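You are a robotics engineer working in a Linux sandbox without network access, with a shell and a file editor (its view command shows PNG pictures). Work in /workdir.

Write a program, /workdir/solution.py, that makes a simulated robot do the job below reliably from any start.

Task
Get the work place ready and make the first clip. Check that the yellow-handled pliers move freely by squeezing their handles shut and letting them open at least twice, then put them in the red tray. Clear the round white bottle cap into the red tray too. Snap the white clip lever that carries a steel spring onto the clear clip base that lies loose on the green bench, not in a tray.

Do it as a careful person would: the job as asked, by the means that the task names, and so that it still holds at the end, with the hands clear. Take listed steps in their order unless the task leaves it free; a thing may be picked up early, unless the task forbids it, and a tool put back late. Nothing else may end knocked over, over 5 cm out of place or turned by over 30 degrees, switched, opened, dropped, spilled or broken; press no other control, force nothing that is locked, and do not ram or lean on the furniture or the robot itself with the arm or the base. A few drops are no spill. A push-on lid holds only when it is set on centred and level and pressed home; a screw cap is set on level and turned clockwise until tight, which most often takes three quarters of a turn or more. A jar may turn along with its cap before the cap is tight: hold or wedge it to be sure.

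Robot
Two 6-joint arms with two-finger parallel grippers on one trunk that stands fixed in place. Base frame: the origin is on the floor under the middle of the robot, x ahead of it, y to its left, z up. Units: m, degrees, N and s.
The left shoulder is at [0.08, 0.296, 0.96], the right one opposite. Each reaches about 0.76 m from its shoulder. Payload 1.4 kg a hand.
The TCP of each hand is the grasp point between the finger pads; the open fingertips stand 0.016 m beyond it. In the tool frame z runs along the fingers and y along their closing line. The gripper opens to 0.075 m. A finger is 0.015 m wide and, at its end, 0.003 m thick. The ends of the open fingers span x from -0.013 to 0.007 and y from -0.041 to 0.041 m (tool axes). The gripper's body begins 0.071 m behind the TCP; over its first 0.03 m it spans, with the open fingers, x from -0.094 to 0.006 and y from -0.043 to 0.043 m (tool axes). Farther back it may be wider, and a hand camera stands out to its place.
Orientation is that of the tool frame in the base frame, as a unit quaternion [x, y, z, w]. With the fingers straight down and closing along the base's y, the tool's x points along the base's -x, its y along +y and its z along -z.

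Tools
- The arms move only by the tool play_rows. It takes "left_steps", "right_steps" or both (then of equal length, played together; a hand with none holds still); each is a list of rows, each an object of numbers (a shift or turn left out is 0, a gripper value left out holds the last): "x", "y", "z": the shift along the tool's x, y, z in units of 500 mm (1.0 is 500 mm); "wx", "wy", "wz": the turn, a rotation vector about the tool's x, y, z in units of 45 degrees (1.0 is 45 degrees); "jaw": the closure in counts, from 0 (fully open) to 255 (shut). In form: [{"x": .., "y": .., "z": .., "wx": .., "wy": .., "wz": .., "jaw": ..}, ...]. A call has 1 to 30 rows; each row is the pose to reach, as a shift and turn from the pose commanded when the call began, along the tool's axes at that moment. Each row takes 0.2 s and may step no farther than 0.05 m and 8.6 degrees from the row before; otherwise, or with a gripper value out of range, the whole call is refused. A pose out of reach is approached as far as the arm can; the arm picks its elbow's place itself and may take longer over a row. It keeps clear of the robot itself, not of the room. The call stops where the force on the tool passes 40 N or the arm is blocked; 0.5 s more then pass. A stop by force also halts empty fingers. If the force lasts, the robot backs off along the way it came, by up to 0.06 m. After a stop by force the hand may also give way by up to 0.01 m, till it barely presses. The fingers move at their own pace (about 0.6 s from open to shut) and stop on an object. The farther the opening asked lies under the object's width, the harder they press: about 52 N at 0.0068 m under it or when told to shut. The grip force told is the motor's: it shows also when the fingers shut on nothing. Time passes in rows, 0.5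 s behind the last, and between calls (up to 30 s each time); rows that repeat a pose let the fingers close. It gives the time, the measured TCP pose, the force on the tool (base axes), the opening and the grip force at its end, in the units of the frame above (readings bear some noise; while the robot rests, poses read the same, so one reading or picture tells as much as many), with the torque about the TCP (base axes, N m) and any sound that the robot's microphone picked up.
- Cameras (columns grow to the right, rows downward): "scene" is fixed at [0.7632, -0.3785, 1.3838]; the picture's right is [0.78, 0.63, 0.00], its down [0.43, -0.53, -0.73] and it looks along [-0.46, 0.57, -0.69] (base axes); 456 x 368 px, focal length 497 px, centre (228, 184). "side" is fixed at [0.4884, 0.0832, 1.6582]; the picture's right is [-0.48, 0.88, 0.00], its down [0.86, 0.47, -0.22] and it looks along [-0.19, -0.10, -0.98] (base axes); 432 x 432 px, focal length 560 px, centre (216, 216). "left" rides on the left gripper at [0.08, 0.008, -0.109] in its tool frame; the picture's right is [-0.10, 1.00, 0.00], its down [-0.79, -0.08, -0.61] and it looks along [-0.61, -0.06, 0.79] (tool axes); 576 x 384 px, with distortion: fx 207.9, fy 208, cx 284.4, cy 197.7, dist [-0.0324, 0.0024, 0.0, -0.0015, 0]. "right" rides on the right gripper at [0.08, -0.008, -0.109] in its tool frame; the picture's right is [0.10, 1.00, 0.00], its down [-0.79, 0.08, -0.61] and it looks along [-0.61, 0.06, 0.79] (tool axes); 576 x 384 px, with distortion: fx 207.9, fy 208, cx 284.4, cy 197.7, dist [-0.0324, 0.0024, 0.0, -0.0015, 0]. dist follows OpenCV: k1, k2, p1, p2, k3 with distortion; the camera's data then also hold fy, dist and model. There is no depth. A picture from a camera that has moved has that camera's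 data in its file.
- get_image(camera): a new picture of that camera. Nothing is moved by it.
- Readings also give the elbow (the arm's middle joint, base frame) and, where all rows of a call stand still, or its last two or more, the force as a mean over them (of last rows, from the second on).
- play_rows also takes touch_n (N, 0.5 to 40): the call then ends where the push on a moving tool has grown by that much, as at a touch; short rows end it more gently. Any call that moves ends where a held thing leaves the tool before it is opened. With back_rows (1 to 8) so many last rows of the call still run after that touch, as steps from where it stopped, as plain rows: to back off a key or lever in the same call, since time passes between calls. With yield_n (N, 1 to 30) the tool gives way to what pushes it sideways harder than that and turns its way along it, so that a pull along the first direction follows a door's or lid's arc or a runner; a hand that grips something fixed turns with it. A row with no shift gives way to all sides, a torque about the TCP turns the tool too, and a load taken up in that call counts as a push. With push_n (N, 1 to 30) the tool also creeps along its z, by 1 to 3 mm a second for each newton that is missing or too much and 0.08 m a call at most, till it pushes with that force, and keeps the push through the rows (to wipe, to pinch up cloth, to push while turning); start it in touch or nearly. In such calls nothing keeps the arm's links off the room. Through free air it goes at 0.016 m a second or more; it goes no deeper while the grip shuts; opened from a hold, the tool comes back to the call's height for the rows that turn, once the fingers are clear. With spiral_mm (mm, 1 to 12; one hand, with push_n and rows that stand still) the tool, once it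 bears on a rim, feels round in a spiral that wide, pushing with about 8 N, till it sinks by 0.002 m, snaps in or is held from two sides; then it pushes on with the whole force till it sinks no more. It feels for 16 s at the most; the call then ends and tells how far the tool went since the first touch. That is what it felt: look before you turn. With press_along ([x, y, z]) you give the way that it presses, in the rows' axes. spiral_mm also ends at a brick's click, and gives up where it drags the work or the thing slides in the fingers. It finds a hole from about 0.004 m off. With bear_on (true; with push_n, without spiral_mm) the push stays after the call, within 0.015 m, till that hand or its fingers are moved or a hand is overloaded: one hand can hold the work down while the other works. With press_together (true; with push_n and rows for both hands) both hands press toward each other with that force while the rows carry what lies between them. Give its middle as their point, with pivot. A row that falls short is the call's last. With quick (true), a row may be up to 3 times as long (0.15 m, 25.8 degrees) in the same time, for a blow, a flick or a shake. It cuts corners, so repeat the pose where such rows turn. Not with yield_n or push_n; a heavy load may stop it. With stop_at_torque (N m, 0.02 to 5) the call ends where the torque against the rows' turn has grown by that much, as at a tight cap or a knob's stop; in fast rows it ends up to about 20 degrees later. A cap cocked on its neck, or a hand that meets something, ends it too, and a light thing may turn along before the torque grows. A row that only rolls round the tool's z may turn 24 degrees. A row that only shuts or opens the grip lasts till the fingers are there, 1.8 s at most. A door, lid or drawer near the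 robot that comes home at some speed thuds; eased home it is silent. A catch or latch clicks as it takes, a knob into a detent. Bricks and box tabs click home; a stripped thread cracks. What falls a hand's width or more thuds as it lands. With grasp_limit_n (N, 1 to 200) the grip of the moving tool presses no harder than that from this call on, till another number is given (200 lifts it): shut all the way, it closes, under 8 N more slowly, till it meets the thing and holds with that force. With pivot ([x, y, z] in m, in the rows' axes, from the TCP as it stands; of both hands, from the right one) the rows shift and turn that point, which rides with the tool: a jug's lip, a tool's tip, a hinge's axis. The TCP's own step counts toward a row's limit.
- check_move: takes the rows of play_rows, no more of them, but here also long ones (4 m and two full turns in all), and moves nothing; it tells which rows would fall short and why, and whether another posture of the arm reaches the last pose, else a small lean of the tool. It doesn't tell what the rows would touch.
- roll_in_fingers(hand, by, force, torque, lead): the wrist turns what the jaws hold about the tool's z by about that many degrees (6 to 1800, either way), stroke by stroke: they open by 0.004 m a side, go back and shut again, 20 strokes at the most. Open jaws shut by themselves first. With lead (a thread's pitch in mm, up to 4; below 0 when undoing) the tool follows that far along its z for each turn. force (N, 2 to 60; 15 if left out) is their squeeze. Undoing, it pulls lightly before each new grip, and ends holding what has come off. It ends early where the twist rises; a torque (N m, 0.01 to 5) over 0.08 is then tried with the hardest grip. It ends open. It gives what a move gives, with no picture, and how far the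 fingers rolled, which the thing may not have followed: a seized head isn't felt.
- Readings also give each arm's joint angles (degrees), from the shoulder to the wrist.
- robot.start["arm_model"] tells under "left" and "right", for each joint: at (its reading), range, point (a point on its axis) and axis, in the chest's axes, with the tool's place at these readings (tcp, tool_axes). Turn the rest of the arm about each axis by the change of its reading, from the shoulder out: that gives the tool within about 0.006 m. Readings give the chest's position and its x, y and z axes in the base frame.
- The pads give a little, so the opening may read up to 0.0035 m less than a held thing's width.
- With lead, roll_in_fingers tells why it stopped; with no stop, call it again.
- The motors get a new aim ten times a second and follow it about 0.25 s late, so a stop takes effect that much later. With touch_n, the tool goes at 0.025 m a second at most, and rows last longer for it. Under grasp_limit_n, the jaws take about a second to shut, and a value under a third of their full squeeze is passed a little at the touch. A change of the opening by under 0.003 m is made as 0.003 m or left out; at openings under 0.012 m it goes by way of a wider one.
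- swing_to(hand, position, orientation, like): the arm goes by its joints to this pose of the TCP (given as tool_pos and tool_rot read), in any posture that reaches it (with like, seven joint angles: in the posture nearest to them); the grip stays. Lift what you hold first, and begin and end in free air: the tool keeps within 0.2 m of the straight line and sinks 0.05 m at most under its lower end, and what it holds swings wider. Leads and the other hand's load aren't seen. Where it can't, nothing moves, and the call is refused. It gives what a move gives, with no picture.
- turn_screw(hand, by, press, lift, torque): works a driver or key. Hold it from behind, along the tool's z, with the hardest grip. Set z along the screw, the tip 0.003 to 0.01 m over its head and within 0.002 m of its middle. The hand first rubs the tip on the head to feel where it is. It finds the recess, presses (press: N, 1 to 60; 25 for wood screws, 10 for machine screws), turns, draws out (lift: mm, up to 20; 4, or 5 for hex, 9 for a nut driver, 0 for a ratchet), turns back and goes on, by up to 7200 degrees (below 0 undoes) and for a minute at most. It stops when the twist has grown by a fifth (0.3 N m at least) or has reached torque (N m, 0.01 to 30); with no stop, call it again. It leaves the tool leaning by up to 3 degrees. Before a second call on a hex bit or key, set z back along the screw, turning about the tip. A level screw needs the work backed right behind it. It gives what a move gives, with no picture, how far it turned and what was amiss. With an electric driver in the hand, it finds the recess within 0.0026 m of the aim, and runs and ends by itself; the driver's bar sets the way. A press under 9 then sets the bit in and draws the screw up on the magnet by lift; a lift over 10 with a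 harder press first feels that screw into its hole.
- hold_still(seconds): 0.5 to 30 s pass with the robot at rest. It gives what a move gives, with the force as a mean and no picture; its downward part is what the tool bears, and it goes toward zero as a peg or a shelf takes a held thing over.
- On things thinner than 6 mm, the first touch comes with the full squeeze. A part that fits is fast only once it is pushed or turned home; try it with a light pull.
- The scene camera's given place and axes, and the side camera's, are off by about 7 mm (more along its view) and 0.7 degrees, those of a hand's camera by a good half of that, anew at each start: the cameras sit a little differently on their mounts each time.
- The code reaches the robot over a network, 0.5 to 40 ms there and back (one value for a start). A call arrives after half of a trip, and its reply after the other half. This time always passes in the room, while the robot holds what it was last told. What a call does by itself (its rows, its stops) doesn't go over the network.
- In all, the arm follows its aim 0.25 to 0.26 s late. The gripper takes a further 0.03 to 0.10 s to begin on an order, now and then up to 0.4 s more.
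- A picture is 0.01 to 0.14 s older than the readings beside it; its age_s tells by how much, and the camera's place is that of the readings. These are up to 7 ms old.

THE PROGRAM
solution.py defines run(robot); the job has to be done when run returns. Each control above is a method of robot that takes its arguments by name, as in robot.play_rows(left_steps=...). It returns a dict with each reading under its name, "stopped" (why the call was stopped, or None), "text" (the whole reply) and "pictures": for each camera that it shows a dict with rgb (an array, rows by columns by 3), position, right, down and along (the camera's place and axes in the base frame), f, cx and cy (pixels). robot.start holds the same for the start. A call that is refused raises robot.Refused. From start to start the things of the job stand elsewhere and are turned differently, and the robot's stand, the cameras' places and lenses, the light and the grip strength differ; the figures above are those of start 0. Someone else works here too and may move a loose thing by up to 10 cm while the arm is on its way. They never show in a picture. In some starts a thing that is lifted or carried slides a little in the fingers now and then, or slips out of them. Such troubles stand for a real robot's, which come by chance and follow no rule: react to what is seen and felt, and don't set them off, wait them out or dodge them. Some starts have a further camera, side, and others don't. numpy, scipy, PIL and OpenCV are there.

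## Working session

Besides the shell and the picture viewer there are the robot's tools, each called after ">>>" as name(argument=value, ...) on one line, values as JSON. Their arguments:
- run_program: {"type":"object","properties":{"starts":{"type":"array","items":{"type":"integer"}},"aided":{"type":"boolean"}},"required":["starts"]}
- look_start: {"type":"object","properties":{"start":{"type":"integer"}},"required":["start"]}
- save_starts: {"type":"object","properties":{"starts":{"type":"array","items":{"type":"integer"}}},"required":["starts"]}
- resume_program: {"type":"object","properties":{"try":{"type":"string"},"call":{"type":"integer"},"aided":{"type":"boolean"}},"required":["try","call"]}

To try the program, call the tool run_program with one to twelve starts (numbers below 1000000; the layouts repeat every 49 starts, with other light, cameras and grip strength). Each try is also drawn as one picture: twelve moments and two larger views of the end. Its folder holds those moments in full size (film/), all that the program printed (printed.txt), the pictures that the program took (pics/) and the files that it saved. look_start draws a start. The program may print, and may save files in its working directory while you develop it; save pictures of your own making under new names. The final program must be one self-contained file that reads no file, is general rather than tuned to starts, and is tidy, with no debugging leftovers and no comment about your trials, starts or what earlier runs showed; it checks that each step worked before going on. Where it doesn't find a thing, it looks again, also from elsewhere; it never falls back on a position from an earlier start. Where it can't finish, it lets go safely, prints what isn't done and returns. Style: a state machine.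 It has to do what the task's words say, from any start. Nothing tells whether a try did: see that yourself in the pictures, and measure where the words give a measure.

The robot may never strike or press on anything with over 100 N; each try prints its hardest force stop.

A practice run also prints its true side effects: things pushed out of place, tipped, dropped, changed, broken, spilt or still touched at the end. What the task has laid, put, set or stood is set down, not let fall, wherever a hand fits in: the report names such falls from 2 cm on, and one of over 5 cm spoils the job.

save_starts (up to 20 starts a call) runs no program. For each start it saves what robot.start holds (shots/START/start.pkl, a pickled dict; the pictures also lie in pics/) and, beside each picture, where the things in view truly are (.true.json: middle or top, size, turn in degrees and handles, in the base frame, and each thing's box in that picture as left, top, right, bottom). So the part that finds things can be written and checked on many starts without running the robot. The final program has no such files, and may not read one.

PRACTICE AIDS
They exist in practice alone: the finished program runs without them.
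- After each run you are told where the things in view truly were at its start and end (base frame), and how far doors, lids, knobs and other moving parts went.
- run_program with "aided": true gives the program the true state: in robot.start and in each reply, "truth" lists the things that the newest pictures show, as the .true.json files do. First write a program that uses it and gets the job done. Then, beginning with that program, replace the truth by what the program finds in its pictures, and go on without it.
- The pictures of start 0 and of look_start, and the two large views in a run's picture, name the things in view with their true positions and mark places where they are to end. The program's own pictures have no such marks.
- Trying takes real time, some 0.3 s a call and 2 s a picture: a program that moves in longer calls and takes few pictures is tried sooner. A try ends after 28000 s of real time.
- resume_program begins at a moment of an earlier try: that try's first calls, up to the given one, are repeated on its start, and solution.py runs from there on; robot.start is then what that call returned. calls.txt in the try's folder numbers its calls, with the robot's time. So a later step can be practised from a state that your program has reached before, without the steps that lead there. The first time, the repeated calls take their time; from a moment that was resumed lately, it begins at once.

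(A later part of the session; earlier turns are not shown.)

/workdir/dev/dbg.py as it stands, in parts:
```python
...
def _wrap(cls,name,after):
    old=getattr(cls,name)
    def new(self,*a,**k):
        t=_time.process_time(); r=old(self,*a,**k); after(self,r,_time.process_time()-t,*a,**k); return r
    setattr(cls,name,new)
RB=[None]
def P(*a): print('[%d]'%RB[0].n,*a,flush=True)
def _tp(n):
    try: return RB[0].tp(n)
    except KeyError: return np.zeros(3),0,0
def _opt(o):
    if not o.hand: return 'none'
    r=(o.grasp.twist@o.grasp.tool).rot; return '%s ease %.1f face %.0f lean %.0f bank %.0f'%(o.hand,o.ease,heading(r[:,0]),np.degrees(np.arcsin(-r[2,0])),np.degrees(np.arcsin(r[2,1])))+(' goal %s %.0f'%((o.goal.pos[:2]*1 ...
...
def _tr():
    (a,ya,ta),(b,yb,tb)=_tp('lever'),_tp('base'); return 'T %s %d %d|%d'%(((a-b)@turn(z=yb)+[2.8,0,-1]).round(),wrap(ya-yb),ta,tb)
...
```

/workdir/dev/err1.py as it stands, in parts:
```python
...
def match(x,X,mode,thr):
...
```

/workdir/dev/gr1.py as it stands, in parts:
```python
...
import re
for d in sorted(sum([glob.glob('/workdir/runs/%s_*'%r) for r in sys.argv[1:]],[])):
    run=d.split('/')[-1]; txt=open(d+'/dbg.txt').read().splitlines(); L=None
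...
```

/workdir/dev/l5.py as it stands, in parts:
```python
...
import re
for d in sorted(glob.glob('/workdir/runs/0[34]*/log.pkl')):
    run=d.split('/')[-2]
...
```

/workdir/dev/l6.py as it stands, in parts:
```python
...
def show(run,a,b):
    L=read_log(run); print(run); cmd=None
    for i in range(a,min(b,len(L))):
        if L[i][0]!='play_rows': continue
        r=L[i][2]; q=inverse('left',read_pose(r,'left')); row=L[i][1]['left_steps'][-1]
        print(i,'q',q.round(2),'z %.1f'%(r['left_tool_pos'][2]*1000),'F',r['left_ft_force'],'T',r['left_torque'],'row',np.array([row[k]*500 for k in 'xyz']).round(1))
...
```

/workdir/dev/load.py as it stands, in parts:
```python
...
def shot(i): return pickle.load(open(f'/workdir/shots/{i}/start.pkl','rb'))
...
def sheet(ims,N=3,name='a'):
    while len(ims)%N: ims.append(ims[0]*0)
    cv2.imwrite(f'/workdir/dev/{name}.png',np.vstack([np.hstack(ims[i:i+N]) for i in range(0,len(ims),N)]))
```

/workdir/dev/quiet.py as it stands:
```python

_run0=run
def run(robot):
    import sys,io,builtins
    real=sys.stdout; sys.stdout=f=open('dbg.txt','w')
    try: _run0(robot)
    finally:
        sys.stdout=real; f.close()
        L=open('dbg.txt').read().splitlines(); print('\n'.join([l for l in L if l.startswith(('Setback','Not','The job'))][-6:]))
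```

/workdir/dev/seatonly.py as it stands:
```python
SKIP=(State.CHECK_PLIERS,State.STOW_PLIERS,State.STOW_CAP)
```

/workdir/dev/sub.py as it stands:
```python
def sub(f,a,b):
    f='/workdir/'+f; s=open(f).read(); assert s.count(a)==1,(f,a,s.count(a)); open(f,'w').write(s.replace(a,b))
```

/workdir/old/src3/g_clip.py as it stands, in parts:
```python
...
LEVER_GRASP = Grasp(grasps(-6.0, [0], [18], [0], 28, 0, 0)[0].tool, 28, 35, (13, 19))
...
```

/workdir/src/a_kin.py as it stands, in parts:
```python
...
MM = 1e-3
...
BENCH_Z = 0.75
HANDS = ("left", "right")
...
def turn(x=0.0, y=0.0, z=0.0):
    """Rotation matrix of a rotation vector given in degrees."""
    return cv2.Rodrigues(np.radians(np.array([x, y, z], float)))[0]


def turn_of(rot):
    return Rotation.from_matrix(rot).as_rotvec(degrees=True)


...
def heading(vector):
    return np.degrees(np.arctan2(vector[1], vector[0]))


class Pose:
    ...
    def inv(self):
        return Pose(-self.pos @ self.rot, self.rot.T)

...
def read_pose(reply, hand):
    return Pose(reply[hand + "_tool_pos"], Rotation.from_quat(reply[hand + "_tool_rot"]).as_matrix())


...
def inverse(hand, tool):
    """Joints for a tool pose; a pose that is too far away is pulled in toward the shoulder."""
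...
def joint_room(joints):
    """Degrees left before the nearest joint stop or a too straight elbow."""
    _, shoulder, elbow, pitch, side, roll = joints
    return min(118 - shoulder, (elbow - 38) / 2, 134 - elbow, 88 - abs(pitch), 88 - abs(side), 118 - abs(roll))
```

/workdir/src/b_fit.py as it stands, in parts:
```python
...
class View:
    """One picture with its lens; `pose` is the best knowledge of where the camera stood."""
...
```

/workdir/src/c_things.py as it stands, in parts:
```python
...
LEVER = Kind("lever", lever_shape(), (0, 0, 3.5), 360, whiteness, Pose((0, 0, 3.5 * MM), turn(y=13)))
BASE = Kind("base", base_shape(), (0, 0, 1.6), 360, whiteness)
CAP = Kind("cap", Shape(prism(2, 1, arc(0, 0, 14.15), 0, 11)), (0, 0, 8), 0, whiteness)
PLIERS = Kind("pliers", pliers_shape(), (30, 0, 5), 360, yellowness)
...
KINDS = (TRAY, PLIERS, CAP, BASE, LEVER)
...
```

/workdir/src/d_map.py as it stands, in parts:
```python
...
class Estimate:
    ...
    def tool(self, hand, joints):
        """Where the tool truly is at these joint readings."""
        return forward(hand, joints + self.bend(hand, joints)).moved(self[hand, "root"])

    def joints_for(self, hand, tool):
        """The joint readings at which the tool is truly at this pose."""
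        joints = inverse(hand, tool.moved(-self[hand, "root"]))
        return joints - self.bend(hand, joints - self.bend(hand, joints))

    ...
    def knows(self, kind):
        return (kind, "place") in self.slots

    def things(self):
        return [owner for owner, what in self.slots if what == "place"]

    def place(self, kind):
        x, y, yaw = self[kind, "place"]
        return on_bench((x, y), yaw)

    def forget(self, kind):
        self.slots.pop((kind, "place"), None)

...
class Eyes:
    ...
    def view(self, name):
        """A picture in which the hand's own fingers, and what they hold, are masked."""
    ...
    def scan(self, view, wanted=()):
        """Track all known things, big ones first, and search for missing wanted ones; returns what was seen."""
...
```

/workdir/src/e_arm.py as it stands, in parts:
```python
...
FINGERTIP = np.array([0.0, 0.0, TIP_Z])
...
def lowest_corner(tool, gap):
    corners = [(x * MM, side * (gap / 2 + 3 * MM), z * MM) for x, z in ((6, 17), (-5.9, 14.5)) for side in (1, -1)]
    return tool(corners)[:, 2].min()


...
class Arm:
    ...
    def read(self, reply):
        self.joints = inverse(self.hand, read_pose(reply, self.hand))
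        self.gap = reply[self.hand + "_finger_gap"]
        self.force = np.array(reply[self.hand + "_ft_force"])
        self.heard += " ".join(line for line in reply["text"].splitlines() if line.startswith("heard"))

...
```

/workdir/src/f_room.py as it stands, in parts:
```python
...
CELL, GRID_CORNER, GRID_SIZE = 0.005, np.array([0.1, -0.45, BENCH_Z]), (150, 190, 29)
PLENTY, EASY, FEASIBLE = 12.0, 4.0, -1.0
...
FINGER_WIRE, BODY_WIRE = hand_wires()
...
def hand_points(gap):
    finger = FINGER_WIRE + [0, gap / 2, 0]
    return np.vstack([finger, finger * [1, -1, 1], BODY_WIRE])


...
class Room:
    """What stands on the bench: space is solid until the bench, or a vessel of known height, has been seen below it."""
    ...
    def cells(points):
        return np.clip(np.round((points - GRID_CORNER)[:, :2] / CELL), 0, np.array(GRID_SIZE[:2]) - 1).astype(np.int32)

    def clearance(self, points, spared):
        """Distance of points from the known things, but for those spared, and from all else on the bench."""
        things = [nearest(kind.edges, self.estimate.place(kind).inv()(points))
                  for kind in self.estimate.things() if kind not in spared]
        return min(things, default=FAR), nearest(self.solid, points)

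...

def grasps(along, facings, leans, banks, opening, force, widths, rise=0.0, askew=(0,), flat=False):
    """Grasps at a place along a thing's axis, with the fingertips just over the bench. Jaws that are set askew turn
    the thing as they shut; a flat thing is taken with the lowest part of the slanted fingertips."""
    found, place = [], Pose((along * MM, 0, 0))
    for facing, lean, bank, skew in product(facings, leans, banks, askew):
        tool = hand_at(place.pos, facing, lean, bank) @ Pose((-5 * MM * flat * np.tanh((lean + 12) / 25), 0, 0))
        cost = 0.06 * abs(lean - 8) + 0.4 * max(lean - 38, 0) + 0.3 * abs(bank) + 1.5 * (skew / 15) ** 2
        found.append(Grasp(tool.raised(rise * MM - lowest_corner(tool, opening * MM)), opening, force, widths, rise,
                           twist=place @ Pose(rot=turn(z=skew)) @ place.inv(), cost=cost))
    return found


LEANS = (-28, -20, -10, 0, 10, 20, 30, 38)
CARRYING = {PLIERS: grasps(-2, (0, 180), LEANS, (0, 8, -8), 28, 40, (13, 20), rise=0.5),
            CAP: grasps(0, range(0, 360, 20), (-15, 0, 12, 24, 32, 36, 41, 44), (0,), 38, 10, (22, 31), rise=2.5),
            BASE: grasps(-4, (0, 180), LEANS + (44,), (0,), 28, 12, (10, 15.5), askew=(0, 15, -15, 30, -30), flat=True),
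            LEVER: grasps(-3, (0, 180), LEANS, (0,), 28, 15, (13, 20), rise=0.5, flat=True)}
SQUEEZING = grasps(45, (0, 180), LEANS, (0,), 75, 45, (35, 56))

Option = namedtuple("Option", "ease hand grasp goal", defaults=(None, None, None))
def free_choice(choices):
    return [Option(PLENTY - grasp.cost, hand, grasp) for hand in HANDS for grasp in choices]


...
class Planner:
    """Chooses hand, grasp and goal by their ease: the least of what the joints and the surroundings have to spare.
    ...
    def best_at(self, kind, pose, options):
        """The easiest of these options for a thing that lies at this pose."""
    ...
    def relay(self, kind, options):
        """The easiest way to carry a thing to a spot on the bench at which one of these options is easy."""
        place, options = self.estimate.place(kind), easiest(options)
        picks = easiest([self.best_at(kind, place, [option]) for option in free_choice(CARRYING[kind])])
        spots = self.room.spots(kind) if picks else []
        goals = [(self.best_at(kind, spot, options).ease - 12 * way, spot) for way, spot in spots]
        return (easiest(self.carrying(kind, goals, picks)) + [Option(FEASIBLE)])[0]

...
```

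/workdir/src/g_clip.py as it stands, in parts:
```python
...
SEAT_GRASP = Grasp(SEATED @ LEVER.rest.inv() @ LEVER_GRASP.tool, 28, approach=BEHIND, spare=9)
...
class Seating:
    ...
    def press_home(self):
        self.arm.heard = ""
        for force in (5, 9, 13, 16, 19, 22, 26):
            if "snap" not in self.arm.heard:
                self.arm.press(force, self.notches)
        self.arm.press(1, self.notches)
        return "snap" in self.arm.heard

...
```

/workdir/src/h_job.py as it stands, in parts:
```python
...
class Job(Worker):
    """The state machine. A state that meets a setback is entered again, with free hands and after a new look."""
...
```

```bash
cd /workdir && cat > dev/off.py <<'E'
exec(open('/workdir/dev/load.py').read())
from PIL import Image
def pic(d,n):
    j=json.load(open(f'{d}/pics/{n}.json')); j['rgb']=np.array(Image.open(f'{d}/pics/{n}.png').convert('RGB')); return j
def names(d): return sorted((os.path.basename(f)[:-4] for f in glob.glob(d+'/pics/*.png')),key=lambda n:int(n.split('_')[0]))
S0=shot(0); MOUNT={h:read_pose(S0,h).inv()@View(h,S0['pictures'][h]).told for h in HANDS}
class Fake:
    Refused=KeyError
    def __init__(s,d):
        s.d=d; s.start=dict(S0); s.start['pictures']={n[4:]:pic(d,n) for n in names(d) if n.startswith('000')}
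        for h in HANDS:
            t=View(h,s.start['pictures'][h]).told@MOUNT[h].inv(); s.start[h+'_tool_pos']=t.pos; s.start[h+'_tool_rot']=Rotation.from_matrix(t.rot).as_quat()
    def get_image(s,camera): return {'pictures':{camera:s.next}}
def view_of(job,n,gap=.075):
    c=n.split('_')[1]; job.robot.next=p=pic(job.robot.d,n)
    if c in HANDS: a=job.arms[c]; a.joints=inverse(c,View(c,p).told@MOUNT[c].inv()); a.gap=gap
    return job.eyes.view(c)
def surveyed(d):
    job=Job(Fake(d)); N=[n for n in names(d) if not n.startswith('000')]; k=len(job.eyes.fixed)+4; views=[]
    for n in N[:k]:
        v=view_of(job,n); job.eyes.scan(v,[k for k in KINDS if not job.estimate.knows(k)]); views.append(v)
    job.room=Room(job.estimate,views); job.planner=Planner(job.estimate,job.room); job.views=views; return job
E
cat > /tmp/a.py <<'E'
exec(open('/workdir/dev/off.py').read())
job=surveyed('runs/052_start1019'); E=job.estimate
print({k.name:(E.place(k).pos[:2],round(E.place(k).yaw)) for k in E.things()})
E.forget(CAP);E.forget(PLIERS);E.forget(BASE)
v=view_of(job,'188_left'); print([k.name for k in job.eyes.scan(v,[BASE])],E.place(BASE).pos,E.place(BASE).yaw)
pose=E.place(BASE); rows=[]
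for o in free_choice(CARRYING[BASE]):
    g=o.grasp; tool=pose@g.twist@g.tool; q=E.joints_for(o.hand,tool); P=tool(hand_points(g.opening)); th,ot=job.room.clearance(np.vstack([P,P+g.approach]),[BASE])
    f=[joint_room(q),3*th/MM-4,.86*ot/MM-3.5,(tool(BODY_WIRE)[:,2].min()-BENCH_Z)/MM-2]
    r=(g.twist@g.tool).rot; rows.append((min(f),o.hand,round(heading(r[:,0])),round(np.degrees(np.arcsin(-r[2,0]))),np.round(f,1),q.round()))
for r in sorted(rows,key=lambda r:-r[0])[:10]: print(r)
S=job.room.solid.data; im=np.zeros((150,190),np.uint8); c=Room.cells(S)
np.maximum.at(im,(c[:,0],c[:,1]),((S[:,2]-BENCH_Z)*1500+40).astype(np.uint8))
im=cv2.resize(cv2.cvtColor(im,8),None,fx=3,fy=3,interpolation=0)
for k in E.things():
    for p in (E.place(k)(k.outline)-GRID_CORNER)[:,:2]/CELL*3+1: im[int(p[0]),int(p[1])]=(0,0,255)
b=cv2.resize(np.uint8(v.rgb[...,::-1]),(675,450)); cv2.imwrite('dev/a.png',np.hstack([im,b]))
E
python /tmp/a.py
```

```text
{'tray': (array([ 0.58, -0.22]), 7), 'pliers': (array([ 0.43, -0.05]), 47), 'cap': (array([0.55, 0.04]), 0), 'base': (array([0.43, 0.12]), -70), 'lever': (array([0.48, 0.09]), -135)}
['lever', 'base'] [0.49 0.17 0.75] -40.91681958982217
(np.float64(-2.519580661487119), 'left', 165, -20, array([-1.7, 66.6, -2.5, 48.2]), array([-26.,  77.,  35.,  81.,  11., -29.]))
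(np.float64(-2.519580661487119), 'right', 165, -20, array([-2.4, 66.6, -2.5, 48.2]), array([ 39.,  79.,  33.,  69.,  18., -93.]))
(np.float64(-2.5218090299517035), 'right', 30, 0, array([ -2.4, 116. ,  -2.5,  86. ]), array([ 51.,  77.,  33.,  73.,  -1., 120.]))
(np.float64(-2.5419602776657095), 'left', 150, -28, array([-1.7, 51.1, -2.5, 32.1]), array([-30.,  78.,  35.,  83.,  20., -38.]))
(np.float64(-2.5419602776657095), 'right', 150, -28, array([-2.4, 51.1, -2.5, 32.1]), array([  37.,   81.,   33.,   59.,   25., -108.]))
(np.float64(-2.6112240295563494), 'left', 150, -10, array([ 11.4, 100. ,  -2.6,  67.3]), array([-26.,  61.,  61.,  59.,   8., -45.]))
(np.float64(-2.6112240295563494), 'right', 150, -10, array([ -2.4, 100. ,  -2.6,  67.3]), array([  42.,   78.,   33.,   68.,    8., -111.]))
(np.float64(-2.679843890811335), 'left', -165, 44, array([  3.8, 116. ,  -2.7,  11.1]), array([-16.,  31., 130., -30.,  -7.,  -7.]))
(np.float64(-2.679843890811335), 'right', -165, 44, array([ -2.4, 116. ,  -2.7,  11.1]), array([ 56.,  78.,  33.,  64., -45., -77.]))
(np.float64(-2.6858287580363394), 'right', -30, 38, array([ -2.4, 116. ,  -2.7,  26. ]), array([42., 78., 33., 55., 33., 64.]))
```

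```bash
cd /workdir && cat > /tmp/b.py <<'E'
exec(open('/workdir/dev/off.py').read())
d='runs/052_start1021'; N=[n for n in names(d) if not n.startswith('000')]
calls=[int(l.split()[0]) for l in open(d+'/calls.txt') if l.split()[-1]=='get_image']
print(len(N),len(calls)); at=dict(zip(calls,N))
ims=[]
for c in (420,562,698,873,1098,1392):
    i=calls.index(c)
    for k in (i-8,i-1,i,i+1):
        if k>=len(N): ims.append(ims[-1]*0); continue
        p=pic(d,N[k]); im=cv2.resize(p['rgb'][140:240,215:335,::-1],None,fx=2.6,fy=2.0,interpolation=cv2.INTER_CUBIC)
        cv2.putText(im,str(calls[k]),(3,14),0,.5,(0,255,255),1); ims.append(im)
sheet(ims,4,'b')
E
python /tmp/b.py
```

```text
368 368
```

View /workdir/dev/a.png

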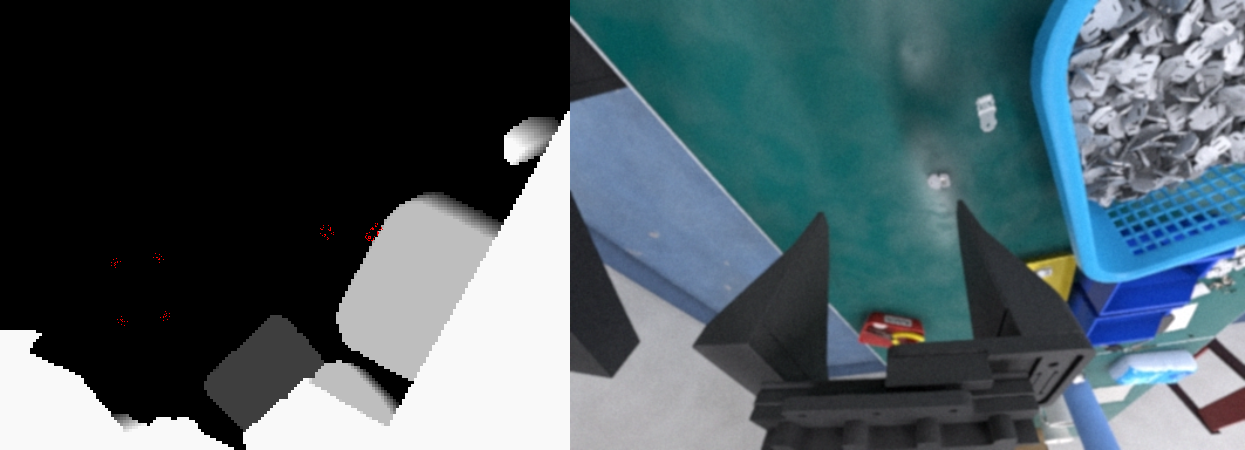

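View /workdir/dev/b.png

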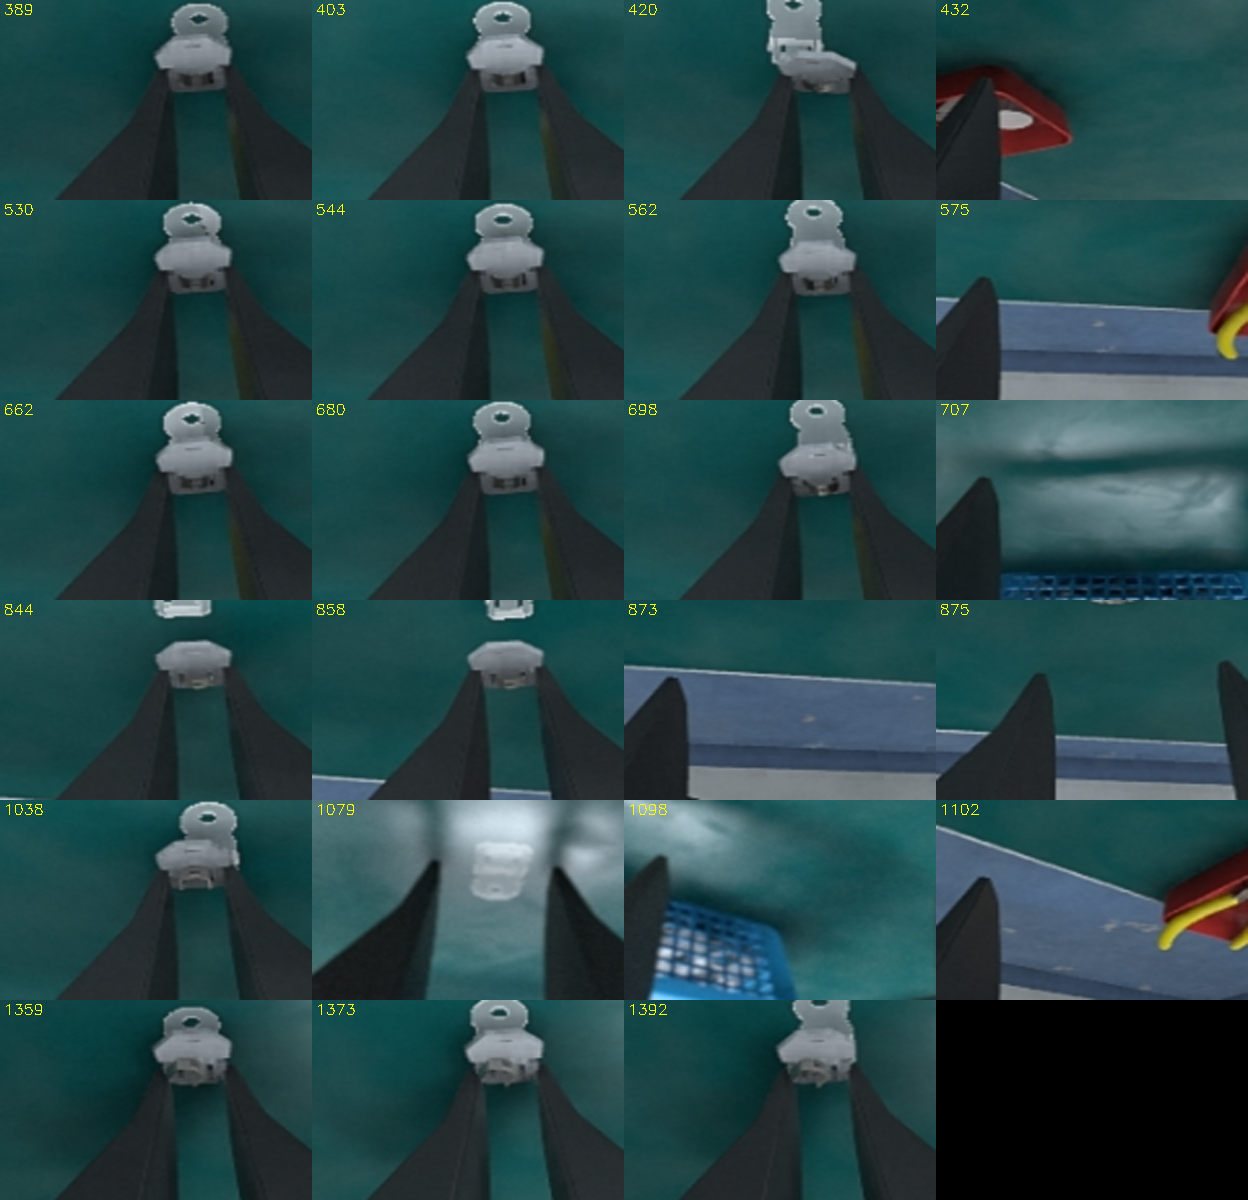

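```bash
cd /workdir && cat > /tmp/c.py <<'E'
exec(open('/workdir/dev/off.py').read())
d='runs/052_start1021'; N=[n for n in names(d) if not n.startswith('000')]
calls=[int(l.split()[0]) for l in open(d+'/calls.txt') if l.split()[-1]=='get_image']
T={int(l.split()[0]):float(l.split()[1]) for l in open(d+'/calls.txt')}
for c in (420,562,698):
    i=calls.index(c)
    for k in (i-3,i-2,i-1,i):
        p=pic(d,N[k]); t=View('left',p).told@MOUNT['left'].inv(); print(calls[k],N[k],t(FINGERTIP)*1000,inverse('left',t).round(1))
    print([round(T[j+1]-T[j],1) for j in range(calls[i-1],c)])
print([c for c in calls if 300<c<720])
E
python /tmp/c.py; grep -h -B10 "pull False" runs/04[789]_*/dbg.txt runs/051*/dbg.txt | cut -c1-100 | head -70; grep -h -B3 "pull True" runs/04[789]_*/dbg.txt runs/051*/dbg.txt | grep snap | grep -v "press 1 " | awk '{print $3,$5}' | tr '\n' ';';  grep -h " IN " runs/04[789]_*/dbg.txt runs/051*/dbg.txt | sed 's/.*IN//' | tr '\n' ';'
```

```text
399 438_left [423.45  32.2  762.52] [-37.5  47.7  82.9  44.8 -10.5 -77.5]
401 440_left [423.54  32.71 762.42] [-37.5  47.7  83.   44.9 -10.5 -77.6]
403 442_left [424.3   31.39 763.13] [-37.5  47.6  82.9  44.7 -10.5 -77.6]
420 459_left [430.74  30.32 767.46] [-37.1  52.6  72.4  54.3 -10.7 -77.4]
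[0.8, 0.7, 0.7, 0.8, 0.7, 0.7, 0.8, 0.7, 1.1, 1.1, 1.3, 1.1, 1.1, 1.1, 1.2, 1.3, 0.0]
540 583_left [423.52  42.09 760.89] [-36.9  46.6  85.4  43.4  -9.6 -77.7]
542 585_left [423.89  41.08 761.1 ] [-36.9  46.6  85.4  43.3  -9.8 -77.7]
544 587_left [424.29  41.35 761.36] [-36.8  46.6  85.4  43.2  -9.8 -77.7]
562 605_left [426.79  42.18 764.6 ] [-36.3  51.2  75.8  52.9 -10.3 -77. ]
[0.7, 0.8, 0.8, 0.7, 0.7, 0.8, 0.7, 0.7, 1.2, 1.1, 1.1, 1.1, 1.2, 1.1, 1.1, 1.1, 1.4, 0.0]
676 722_left [418.29  18.96 766.12] [-39.4  46.4  84.6  41.9  -9.8 -73.6]
678 724_left [428.92  41.38 765.56] [-36.4  45.6  86.2  41.7  -9.8 -76.3]
680 726_left [426.57  41.46 761.66] [-36.5  45.8  86.9  41.  -10.1 -76.2]
698 745_left [429.62  39.41 765.64] [-36.4  49.6  78.5  49.2 -10.1 -75.3]
[0.8, 0.7, 0.8, 0.7, 0.7, 0.7, 0.7, 0.8, 1.1, 1.1, 1.2, 1.1, 1.1, 1.1, 1.2, 1.2, 1.3, 0.1]
[302, 304, 306, 308, 313, 317, 319, 321, 323, 325, 327, 329, 331, 333, 335, 337, 339, 341, 343, 349, 357, 359, 361, 363, 365, 367, 369, 371, 373, 377, 385, 387, 389, 391, 393, 395, 397, 399, 401, 403, 420, 432, 434, 436, 441, 449, 456, 458, 460, 462, 464, 470, 472, 474, 476, 478, 480, 482, 486, 494, 496, 498, 500, 502, 504, 506, 508, 510, 512, 516, 524, 526, 528, 530, 532, 534, 536, 538, 540, 542, 544, 562, 575, 577, 579, 591, 604, 609, 622, 639, 641, 643, 645, 647, 649, 654, 656, 658, 660, 662, 664, 666, 668, 672, 676, 678, 680, 698, 707, 709, 711]
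[274]   lined aim [-0.4  0. ] at [-0.4  -0.4   4.62]
[276]   IN [-0.6   1.91  2.07]
[282]     press 5 z 1.4 Fz 4.5 gap 14.4 
[283]     press 9 z 0.4 Fz 7.6 gap 14.4 
[284]     press 13 z -0.8 Fz 12.7 gap 14.4 
[285]     press 16 z -1.7 Fz 16.5 gap 14.4 
[286]     press 19 z -3.8 Fz 17.1 gap 14.4 
[287]     press 22 z -5.1 Fz 20.5 gap 14.4 
[288]     press 26 z -5.8 Fz 24.5 gap 14.4 
[289]     press 1 z -0.7 Fz 4.1 gap 14.4 
[291] pull False [ 2.74  1.65 -0.  ] T [0. 2. 7.] 0 8|0 base z 753.0
--
[1171]   missed at [-1.08  1.33] z 3.9 T [-1.  1.  4.] 1 3|3
[1179]   tilt [-1.15 -0.75]
[1180] behind gap 15.9 held [ 6.89  0.15 13.83] q [-42.  44.  90.  39.  10.  53.] T [-2. -2.  6.] 1 
[1191]   lined aim [-0.3 -0.1] at [0.13 0.12 5.1 ]
[1193]   IN [ 1.38 -0.81  1.37]
[1199]     press 5 z 1.3 Fz 4.4 gap 15.9 
[1200]     press 9 z 0.6 Fz 8.5 gap 15.9 
[1201]     press 13 z -0.3 Fz 11.6 gap 15.9 
[1202]     press 16 z -2.2 Fz 6.2 gap 14.6 heard: snap
[1203]     press 1 z -1.7 Fz 2.0 gap 14.3 eard: snapheard: pop
[1205] pull False [-5.09  0.13 -0.  ] T [-0.  0.  8.] 3 1|0 base z 753.0
--
[384]   lined aim [-0.6  0.1] at [0.04 0.54 5.43]
[387]   IN [-0.19  1.17  2.46]
[393]     press 5 z 2.3 Fz 4.5 gap 14.1 
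[394]     press 9 z 1.7 Fz 9.3 gap 14.1 
[395]     press 13 z 1.2 Fz 12.9 gap 14.1 
[396]     press 16 z 0.0 Fz 16.4 gap 14.1 
[397]     press 19 z -0.4 Fz 19.4 gap 14.1 
[398]     press 22 z -2.5 Fz 19.6 gap 14.4 
[399]     press 26 z -4.5 Fz 25.8 gap 14.1 
[400]     press 1 z -1.8 Fz 1.0 gap 14.1 
[402] pull False [-3.13 -2.76 -0.  ] T [-0. -0. 11.] 0 26|0 base z 753.0
13 -0.8;16 -4.0;16 -2.7;16 -2.9;16 -3.2;16 -3.0;13 -0.9;16 -1.9;16 -2.6;16 -2.2;16 -1.0;16 -1.9;16 -1.3;16 -1.9;16 -2.5;19 -3.3;16 -0.5;16 -2.0;16 -1.8;16 -1.9;13 -2.2;16 -1.7;16 -2.2;16 -3.2;16 -1.6;16 -1.6;16 -2.8;16 -0.8; [-0.06  0.38  1.77]; [0.03 1.24 1.92]; [ 2.37 -0.24  1.62]; [1.63 0.11 1.36]; [-0.6   1.91  2.07]; [-0.12  1.02  1.86]; [0.73 0.65 1.85]; [-0.59 -1.71  1.45]; [0.66 0.46 1.92]; [ 0.06 -0.22  1.58]; [-0.1  -1.17  1.38]; [0.95 0.58 1.55]; [-0.01 -0.81  1.92]; [-0.05  1.54  1.03]; [-0.88 -0.27  1.54]; [ 1.38 -0.81  1.37]; [1.14 0.63 0.92]; [1.25 0.73 1.6 ]; [0.07 0.79 2.31]; [0.66 1.08 1.26]; [0.61 1.06 2.23]; [-0.07  0.99  1.93]; [ 2.19 -0.51  1.04]; [ 1.56 -2.29  1.58]; [ 0.62 -0.27  1.7 ]; [1.52 0.99 1.53]; [0.34 0.53 0.99]; [-0.06  0.93  2.01]; [ 1.96 -1.59  1.46]; [-0.19  1.17  2.46]; [ 0.32 -1.28  1.81];
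```

```bash
cd /workdir && cat > /tmp/d.py <<'E'
exec(open('/workdir/dev/load.py').read())
import re
print('lowest corner at seat',lowest_corner(SEAT_GRASP.tool,.0145)*1000)
N=np.array([.0065,0,.014])
for d in sorted(sum([glob.glob('/workdir/runs/%s_*'%r) for r in ('047','048','049','051')],[])):
    f=open(d+'/log.pkl','rb'); C=[]
    while True:
        try: n,k,r=pickle.load(f)
        except Exception: break
        r.pop('pictures',None); C.append((n,k,r))
    L=open(d+'/dbg.txt').read().splitlines(); P=[]
    for l in L:
        m=re.match(r'\[(\d+)\]\s+press (\d+) z (\S+)',l)
        if m: P.append((int(m.group(1)),int(m.group(2)),float(m.group(3))))
        if ' behind ' in l: beh=l
        if 'pull' in l:
            h='left' if 'left_steps' in C[P[0][0]][1] else 'right'
            t0=read_pose(C[P[0][0]-1][2],h); B=t0@SEAT_GRASP.tool.inv(); R=turn(z=B.yaw)
            i,fz,z=P[min(3,len(P)-2)]; t=read_pose(C[i][2],h); F=np.array(C[i][2][h+'_ft_force'])@R
            print(d[-12:],'ok ' if 'True' in l else 'BAD',P[-2][1],'roll %4.0f'%inverse(h,t0)[5],'turn',(turn_of(t.rot@t0.rot.T)@R).round(1),'shift',((t(N)-t0(N))@R*1000).round(1),'F',F.round(1),'z5 %.1f'%P[0][2],beh[beh.index('T ['):],beh.split()[3], re.findall(r'grip_force: (\S+)',C[i][2]['text'])[h=='right']); P=[]
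E
python /tmp/d.py
```

```text
lowest corner at seat 1.2112932672795582
/047_start52 ok  13 roll  -72 turn [ 0.2  0.3 -0.1] shift [-1.9  1.2 -2.9] F [ 0.5  1.7 12.1] z5 1.6 T [-2.  2.  7.] -1 3|0 14.3 31.9
/047_start56 ok  16 roll   70 turn [ 0.   0.1 -0.1] shift [ 0.8 -1.3 -5.9] F [ 0.4 -5.  15.3] z5 1.0 T [-1. -2.  6.] 0 1|0 14.2 29.7
048_start101 ok  16 roll   17 turn [-0.1 -0.   0.1] shift [ 0.6 -0.7 -4.4] F [ 2.9 -0.5 14.1] z5 1.3 T [ 1. -1.  6.] 1 2|0 14.3 31.5
048_start109 ok  16 roll   34 turn [-0.2  0.2  0.1] shift [-0.5 -1.5 -4.2] F [ 0.3 -0.1 15. ] z5 1.3 T [-0. -1.  6.] 0 1|0 14.3 29.0
048_start112 BAD 26 roll  -87 turn [ 0.4  0.2 -0. ] shift [-2.3  1.  -3.9] F [ 0.6  1.7 16.5] z5 1.4 T [1. 3. 6.] -1 4|0 14.4 27.2
048_start112 ok  16 roll  -87 turn [-0.   0.3 -0.4] shift [-1.3  1.5 -5.8] F [-0.  -2.  14.5] z5 1.6 T [-0.  3.  9.] -1 4|0 14.4 27.7
048_start115 ok  16 roll   17 turn [-0.   0.1  0.1] shift [ 0.3 -2.2 -4.8] F [-0.5  0.2 15.5] z5 1.1 T [ 0. -4.  8.] 0 2|0 14.3 31.3
048_start116 ok  13 roll   59 turn [-0.4  0.1 -0.2] shift [ 0.8 -0.8 -3. ] F [ 1.2 -2.8 11.5] z5 1.5 T [-2. -2.  7.] 1 3|0 14.3 29.7
048_start120 ok  16 roll  -43 turn [0.  0.3 0. ] shift [ 0.4  1.  -4.1] F [-1.  -1.5 15.8] z5 0.8 T [1. 3. 8.] -1 4|0 14.3 33.7
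048_start122 ok  16 roll  -34 turn [ 0.1  0.3 -0.1] shift [ 0.1  0.3 -4.9] F [-0.4 -0.7 15.2] z5 1.2 T [2. 2. 8.] -1 5|0 14.2 27.7
048_start127 ok  16 roll  -84 turn [ 0.2  0.1 -0.3] shift [-0.3  1.7 -4.1] F [ 0.4  1.1 14.2] z5 1.0 T [-2.  2.  8.] -1 0|0 14.0 30.2
048_start128 ok  16 roll  -32 turn [ 0.2 -0.1  0.1] shift [ 0.9  0.8 -3. ] F [ 0.2 -0.7 15. ] z5 0.9 T [2. 2. 9.] 0 2|0 14.3 32.2
048_start130 ok  16 roll -103 turn [ 0.3  0.2 -0.4] shift [-1.3  1.5 -4.1] F [ 0.4 -2.7 15.3] z5 1.6 T [-2. -1.  8.] 0 1|0 14.2 30.3
048_start131 ok  16 roll  -89 turn [ 0.2  0.2 -0.2] shift [-1.5  1.6 -2.8] F [-0.4  3.2 15. ] z5 1.2 T [-3. -0. 10.] 0 0|0 14.2 31.1
048_start134 ok  16 roll  -86 turn [-0.1  0.3 -0.3] shift [-4.2  0.8 -4. ] F [ 0.7 -3.4 16.2] z5 1.3 T [-2.  2.  7.] -3 2|0 14.4 31.6
049_start109 BAD 16 roll   53 turn [-0.6 -0.2  0.3] shift [-0.7 -1.5 -4. ] F [-2.6  3.   6.2] z5 1.3 T [-2. -2.  6.] 1 3|0 15.9 19.4
049_start109 ok  16 roll  -17 turn [ 0.3 -0.1 -0. ] shift [ 0.1  1.3 -4.1] F [ 0.8  0.2 14.7] z5 0.7 T [1. 1. 7.] 0 2|0 14.3 28.5
049_start115 ok  19 roll  -24 turn [0.3 0.2 0.1] shift [ 0.8  0.5 -4.2] F [-0.2  0.3 14.4] z5 1.4 T [1. 3. 7.] 2 3|0 14.3 31.5
049_start116 ok  16 roll  -66 turn [ 0.1  0.2 -0.3] shift [-0.6  1.3 -3.4] F [-1.4  0.2 14.7] z5 2.1 T [-2.  2.  5.] 0 4|0 14.3 30.6
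049_start120 ok  16 roll  -50 turn [ 0.1  0.2 -0. ] shift [ 0.9  0.7 -3.6] F [ 1.4  2.7 15.9] z5 0.8 T [1. 2. 8.] 0 3|0 14.3 32.2
049_start134 ok  16 roll  -88 turn [ 0.1  0.2 -0.4] shift [-3.4  1.7 -4.1] F [ 0.5 -1.2 14.6] z5 1.1 T [-3.  1.  8.] -1 2|0 14.2 32.2
/049_start51 ok  16 roll  -70 turn [ 0.3  0.2 -0.2] shift [-1.5  2.  -4.4] F [-0.9 -1.1 15.1] z5 1.7 T [0. 2. 7.] 0 3|0 14.3 29.0
/049_start52 ok  13 roll   36 turn [-0.2  0.   0. ] shift [-0.1 -1.2 -3.7] F [ 4.2 -4.5 11.9] z5 1.1 T [ 1. -2.  6.] 0 2|0 14.3 31.8
/049_start59 ok  16 roll   74 turn [-0.6  0.4  0.3] shift [-1.5 -1.3 -3.1] F [-0.1  0.4 13.8] z5 1.6 T [ 0. -1.  6.] 0 1|0 14.1 34.8
051_start109 ok  16 roll   48 turn [-0.4 -0.2  0.3] shift [-0.7 -1.8 -4.3] F [ 3.  -1.5 15.2] z5 1.6 T [ 0. -3.  6.] 0 3|0 14.3 29.3
051_start115 ok  16 roll  -27 turn [0.2 0.1 0.2] shift [ 1.   0.6 -5.4] F [ 2.   1.  13.8] z5 0.9 T [2. 4. 8.] -1 1|0 14.3 32.0
051_start120 ok  16 roll  -41 turn [ 0.3 -0.2 -0. ] shift [ 0.5  1.6 -3.6] F [-1.8 -3.  15.7] z5 0.8 T [-0.  1.  6.] -2 2|0 14.3 30.4
051_start134 ok  16 roll  -86 turn [-0.1  0.3  0. ] shift [-0.5  2.  -4.4] F [-0.2  3.2 14.4] z5 1.8 T [-2.  1.  8.] 0 3|0 14.2 34.8
/051_start52 ok  16 roll   22 turn [-0.2 -0.4  0. ] shift [ 0.4 -1.  -4.7] F [ 6.6 -1.6 15.8] z5 0.9 T [-1. -2.  6.] 1 4|0 14.3 32.3
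/051_start59 BAD 26 roll   83 turn [-0.8  0.2  0.1] shift [-0.8 -1.  -2.4] F [-0.3  0.6 16.4] z5 2.3 T [ 2. -3.  8.] 1 9|0 14.1 32.6
/051_start59 ok  16 roll   86 turn [-0.4  0.5 -0. ] shift [-0.2 -0.5 -2.8] F [-0.3 -0.9 15.9] z5 1.9 T [ 0. -2.  7.] 0 4|0 14.1 32.3
```

```bash
cd /workdir && cat > /tmp/ed.py <<'E'
exec(open('/workdir/dev/sub.py').read())
sub('src/f_room.py','''def grasps(along, facings, leans, banks, opening, force, widths, rise=0.0, askew=(0,), flat=False):''',
'''def grasps(along, facings, leans, banks, opening, force, widths, rise=0.0, askew=(0,), flat=False, risk=0):''')
sub('src/f_room.py','''cost=cost))
    return found''','''cost=cost + risk))
    return found''')
sub('src/f_room.py','''SQUEEZING = grasps(''','''CARRYING[BASE] += grasps(0, (90, 270), LEANS, (0,), 44, 8, (27, 33), askew=(0, 10, -10), flat=True, risk=8)  # by its ends
SQUEEZING = grasps(''')
sub('src/g_clip.py','(5, 9, 13, 16, 19, 22, 26)','(5, 9, 13, 16, 18, 20)')
E
python /tmp/ed.py; cat >> /tmp/a.py <<'E'
exec(open('/workdir/dev/dbg.py').read().split('def _err')[0])
o=job.planner.best_at(LEVER,E.place(LEVER),free_choice([LEVER_GRASP])); print(_opt(o))
print(_opt(job.planner.relay(BASE,[Option(PLENTY,o.hand,SEAT_GRASP)])))
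E
python /tmp/a.py | cut -c1-150; cat > dev/pressdbg.py <<'E'
WALL=1150
def _look(a,tag):
    RB[0].get_image(camera=a.hand); P('      ',tag,_tr(),'lever z',_tp('lever')[0][2],'base z',_tp('base')[0][2],'tool',a.tool(FINGERTIP)*1000,'low %.1f'%((lowest_corner(a.tool,a.gap)-BENCH_Z)*1000),'q',a.joints.round(1),'F',a.force)
_wrap(Arm,'press',lambda s,r,t,f,*k:_look(s,'p%d'%f))
_wrap(Seating,'wiggle',lambda s,r,t:_look(s.arm,'wiggled'))
_wrap(Seating,'dips_in',lambda s,r,t:r and _look(s.arm,'in'))
E
sh dev/mk.sh dev/dbg.py dev/pressdbg.py dev/quiet.py dev/seatonly.py && python -c "import solution"
```

```text
{'tray': (array([ 0.58, -0.22]), 7), 'pliers': (array([ 0.43, -0.05]), 47), 'cap': (array([0.55, 0.04]), 0), 'base': (array([0.43, 0.12]), -70), 'leve
['lever', 'base'] [0.49 0.17 0.75] -40.91681958982217
(np.float64(10.100380204268982), 'left', 100, -20, array([26.1, 57.7, 10.1, 48.2]), array([-32.,  49.,  90.,  36.,  21., -89.]))
(np.float64(9.506883476512018), 'left', 90, -20, array([17.9, 56.6,  9.5, 48.2]), array([ -32.,   45.,   98.,   28.,   21., -100.]))
(np.float64(9.455611244023688), 'left', 100, -28, array([25.8, 40.4,  9.5, 32.1]), array([-35.,  51.,  90.,  36.,  29., -86.]))
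(np.float64(9.135120021254542), 'left', 90, -28, array([20.3, 40.4,  9.1, 32.1]), array([-35.,  47.,  99.,  25.,  29., -98.]))
(np.float64(6.962154381780049), 'left', 100, -10, array([25.2, 79.1,  7. , 67.3]), array([-29.,  47.,  90.,  38.,  11., -93.]))
(np.float64(6.191713579898854), 'left', 80, -28, array([ 8.4, 56.5,  6.2, 32.1]), array([ -34.,   42.,  108.,   15.,   28., -110.]))
(np.float64(4.790883812007772), 'left', 80, -20, array([ 6.7, 67.4,  4.8, 48.2]), array([ -31.,   41.,  105.,   21.,   20., -111.]))
(np.float64(3.0006835762792496), 'left', 90, -10, array([14.7, 75.8,  3. , 67.3]), array([ -28.,   44.,   95.,   33.,   11., -103.]))
(np.float64(-1.6774983304919437), 'left', 100, 0, array([21.4, 99.8, -1.7, 86. ]), array([-25.,  46.,  88.,  41.,   1., -97.]))
(np.float64(-1.9607818203176322), 'left', 90, 0, array([11.1, 93.1, -2. , 86. ]), array([ -25.,   45.,   91.,   39.,    1., -107.]))
left ease 2.5 face 0 lean 23 bank 0
left ease 1.8 face 90 lean -20 bank 0 goal [375. 100.] 90
```

>>> run_program(starts=[1019,1021], aided=true)

```text
start 1019: the program crashed; ended at 274 s after 348 calls; force stops 0; side effects: none; picture: runs/053_start1019/film.png
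truly, at the start (base frame, m): pliers handle middle [0.431, -0.028, 0.755], turned to -0.0 degrees (shut 0.0, open 18.0); long-nose pliers middle [0.446, -0.049, 0.755], turned 50.0 degrees; reject tray top [0.581, -0.219, 0.754], turned -173.0 degrees; white bottle cap middle [0.551, 0.042, 0.755], turned 91.0 degrees; clear clip base middle [0.434, 0.116, 0.753], turned -70.0 degrees; sprung white clip lever middle [0.486, 0.09, 0.754], turned -135.0 degrees; press lever middle [0.347, 0.461, 0.911], turned to -0.0 degrees (shut 0.0, open 42.0); spring press middle [0.352, 0.465, 0.789], turned 135.0 degrees; red reject tray middle [0.581, -0.219, 0.764], turned -173.0 degrees; small blue basket middle [0.619, 0.301, 0.801], turned 151.0 degrees; clip thumb lever middle [0.672, 0.003, 0.758], turned to -0.0 degrees (shut 0.0, open 8.0)
truly, at the end (base frame, m): pliers handle middle [0.431, -0.028, 0.755], turned to -0.0 degrees (shut 0.0, open 18.0); long-nose pliers middle [0.446, -0.049, 0.755], turned 50.0 degrees; reject tray top [0.581, -0.219, 0.754], turned -173.0 degrees; white bottle cap middle [0.551, 0.042, 0.755], turned 91.0 degrees; clear clip base middle [0.429, 0.046, 0.753], turned 61.0 degrees; steel clip spring middle [0.425, 0.039, 0.754], turned 60.0 degrees; sprung white clip lever middle [0.427, 0.043, 0.754], turned 60.0 degrees; clip thumb lever middle [0.672, 0.003, 0.758], turned to -0.0 degrees (shut 0.0, open 8.0); clip thumb lever middle [0.709, 0.036, 0.758], turned to -0.0 degrees (shut 0.0, open 8.0); clip thumb lever middle [0.706, -0.031, 0.758], turned to -0.0 degrees (shut 0.0, open 8.0); red reject tray middle [0.581, -0.219, 0.764], turned -173.0 degrees; yellow parts tray middle [0.723, -0.012, 0.759], turned 135.0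 degrees; clip thumb lever middle [0.741, 0.004, 0.758], turned to -0.0 degrees (shut 0.0, open 8.0); small blue basket middle [0.619, 0.301, 0.801], turned 151.0 degrees; clip thumb lever middle [0.736, -0.062, 0.758], turned to -0.0 degrees (shut 0.0, open 8.0); clip thumb lever middle [0.771, -0.025, 0.758], turned to -0.0 degrees (shut 0.0, open 8.0)
truly, parts that move: pliers handle turns from 0 (shut) to 18 (open) degrees: -0 at the start, -0 to -0 on the way, -0 at the end; press lever turns from 0 (shut) to 42 (open) degrees: -0 at the start, -0 to -0 on the way, -0 at the end; clip thumb lever turns from 0 (shut) to 8 (open) degrees: -0 at the start, -0 to -0 on the way, -0 at the end; clip thumb lever turns from 0 (shut) to 8 (open) degrees: -0 at the start, -0 to -0 on the way, -0 at the end; clip thumb lever turns from 0 (shut) to 8 (open) degrees: -0 at the start, -0 to -0 on the way, -0 at the end; clip thumb lever turns from 0 (shut) to 8 (open) degrees: -0 at the start, -0 to -0 on the way, -0 at the end; clip thumb lever turns from 0 (shut) to 8 (open) degrees: -0 at the start, -0 to -0 on the way, -0 at the end; clip thumb lever turns from 0 (shut) to 8 (open) degrees: -0 at the start, -0 to -0 on the way, -0 at the end

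Traceback (most recent call last):
  File "solution.py", line 1794, in run
    try: _run0(robot)
         ~~~~~^^^^^^^
  File "solution.py", line 1773, in run
    job.run()
    ~~~~~~~^^
  File "solution.py", line 1622, in run
    action()
    ~~~~~~^^
  File "solution.py", line 1693, in withdraw
    self.park(arm)
    ~~~~~~~~~^^^^^
  File "solution.py", line 1400, in park
    self.rise(arm)
    ~~~~~~~~~^^^^^
  File "solution.py", line 1396, in rise
    arm.glide(arm.tool.raised(max(0.0, BENCH_Z + height - arm.tool(FINGERTIP)[2])))
    ~~~~~~~~~^^^^^^^^^^^^^^^^^^^^^^^^^^^^^^^^^^^^^^^^^^^^^^^^^^^^^^^^^^^^^^^^^^^^^^
  File "solution.py", line 910, in glide
    self.follow(self.line(self.tool, tool, spacing), **options)
    ~~~~~~~~~~~^^^^^^^^^^^^^^^^^^^^^^^^^^^^^^^^^^^^^^^^^^^^^^^^
  File "solution.py", line 903, in follow
    self.play(path, **options)
    ~~~~~~~~~^^^^^^^^^^^^^^^^^
  File "solution.py", line 884, in play
    reply = self.robot.play_rows(**{self.hand + "_steps": rows}, **options)
  File "solution.py", line 1709, in f
    if time.time()-s.t0>globals().get('WALL',2100): raise RuntimeError('wall limit')
                                                    ^^^^^^^^^^^^^^^^^^^^^^^^^^^^^^^^
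RuntimeError: wall limit

start 1021: the program ran to its end; ended at 172 s after 163 calls; force stops 0; side effects: none; picture: runs/053_start1021/film.png
truly, at the start (base frame, m): pliers handle middle [0.402, 0.031, 0.755], turned to -0.0 degrees (shut 0.0, open 18.0); long-nose pliers middle [0.395, 0.056, 0.755], turned -152.0 degrees; reject tray top [0.47, -0.134, 0.754], turned 48.0 degrees; white bottle cap middle [0.564, -0.056, 0.755], turned -160.0 degrees; clear clip base middle [0.481, 0.01, 0.753], turned -48.0 degrees; red reject tray middle [0.47, -0.134, 0.764], turned 48.0 degrees; sprung white clip lever middle [0.451, 0.126, 0.754], turned -135.0 degrees; press lever middle [0.312, 0.496, 0.911], turned to -0.0 degrees (shut 0.0, open 42.0); small blue basket middle [0.583, 0.336, 0.801], turned 151.0 degrees; spring press middle [0.316, 0.5, 0.789], turned 135.0 degrees; clip thumb lever middle [0.637, 0.038, 0.758], turned to -0.0 degrees (shut 0.0, open 8.0); clip thumb lever middle [0.671, 0.004, 0.758], turned to -0.0 degrees (shut 0.0, open 8.0); clip thumb lever middle [0.673, 0.072, 0.758], turned to -0.0 degrees (shut 0.0, open 8.0); clip thumb lever middle [0.701, -0.026, 0.758], turned to -0.0 degrees (shut 0.0, open 8.0)
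truly, at the end (base frame, m): pliers handle middle [0.402, 0.031, 0.755], turned to -0.0 degrees (shut 0.0, open 18.0); long-nose pliers middle [0.395, 0.056, 0.755], turned -152.0 degrees; reject tray top [0.47, -0.134, 0.754], turned 48.0 degrees; white bottle cap middle [0.564, -0.056, 0.755], turned -160.0 degrees; clear clip base middle [0.359, -0.054, 0.753], turned 28.0 degrees; press lever middle [0.312, 0.496, 0.911], turned to -0.0 degrees (shut 0.0, open 42.0); small blue basket middle [0.583, 0.336, 0.801], turned 151.0 degrees; spring press middle [0.316, 0.5, 0.789], turned 135.0 degrees; red reject tray middle [0.47, -0.134, 0.764], turned 48.0 degrees
truly, parts that move: pliers handle turns from 0 (shut) to 18 (open) degrees: -0 at the start, -0 to -0 on the way, -0 at the end; press lever turns from 0 (shut) to 42 (open) degrees: -0 at the start, -0 to -0 on the way, -0 at the end; clip thumb lever turns from 0 (shut) to 8 (open) degrees: -0 at the start, -0 to -0 on the way, -0 at the end; clip thumb lever turns from 0 (shut) to 8 (open) degrees: -0 at the start, -0 to -0 on the way, -0 at the end; clip thumb lever turns from 0 (shut) to 8 (open) degrees: -0 at the start, -0 to -0 on the way, -0 at the end; clip thumb lever turns from 0 (shut) to 8 (open) degrees: -0 at the start, -0 to -0 on the way, -0 at the end; clip thumb lever turns from 0 (shut) to 8 (open) degrees: -0 at the start, -0 to -0 on the way, -0 at the end; clip thumb lever turns from 0 (shut) to 8 (open) degrees: -0 at the start, -0 to -0 on the way, -0 at the end
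The job is done.
```

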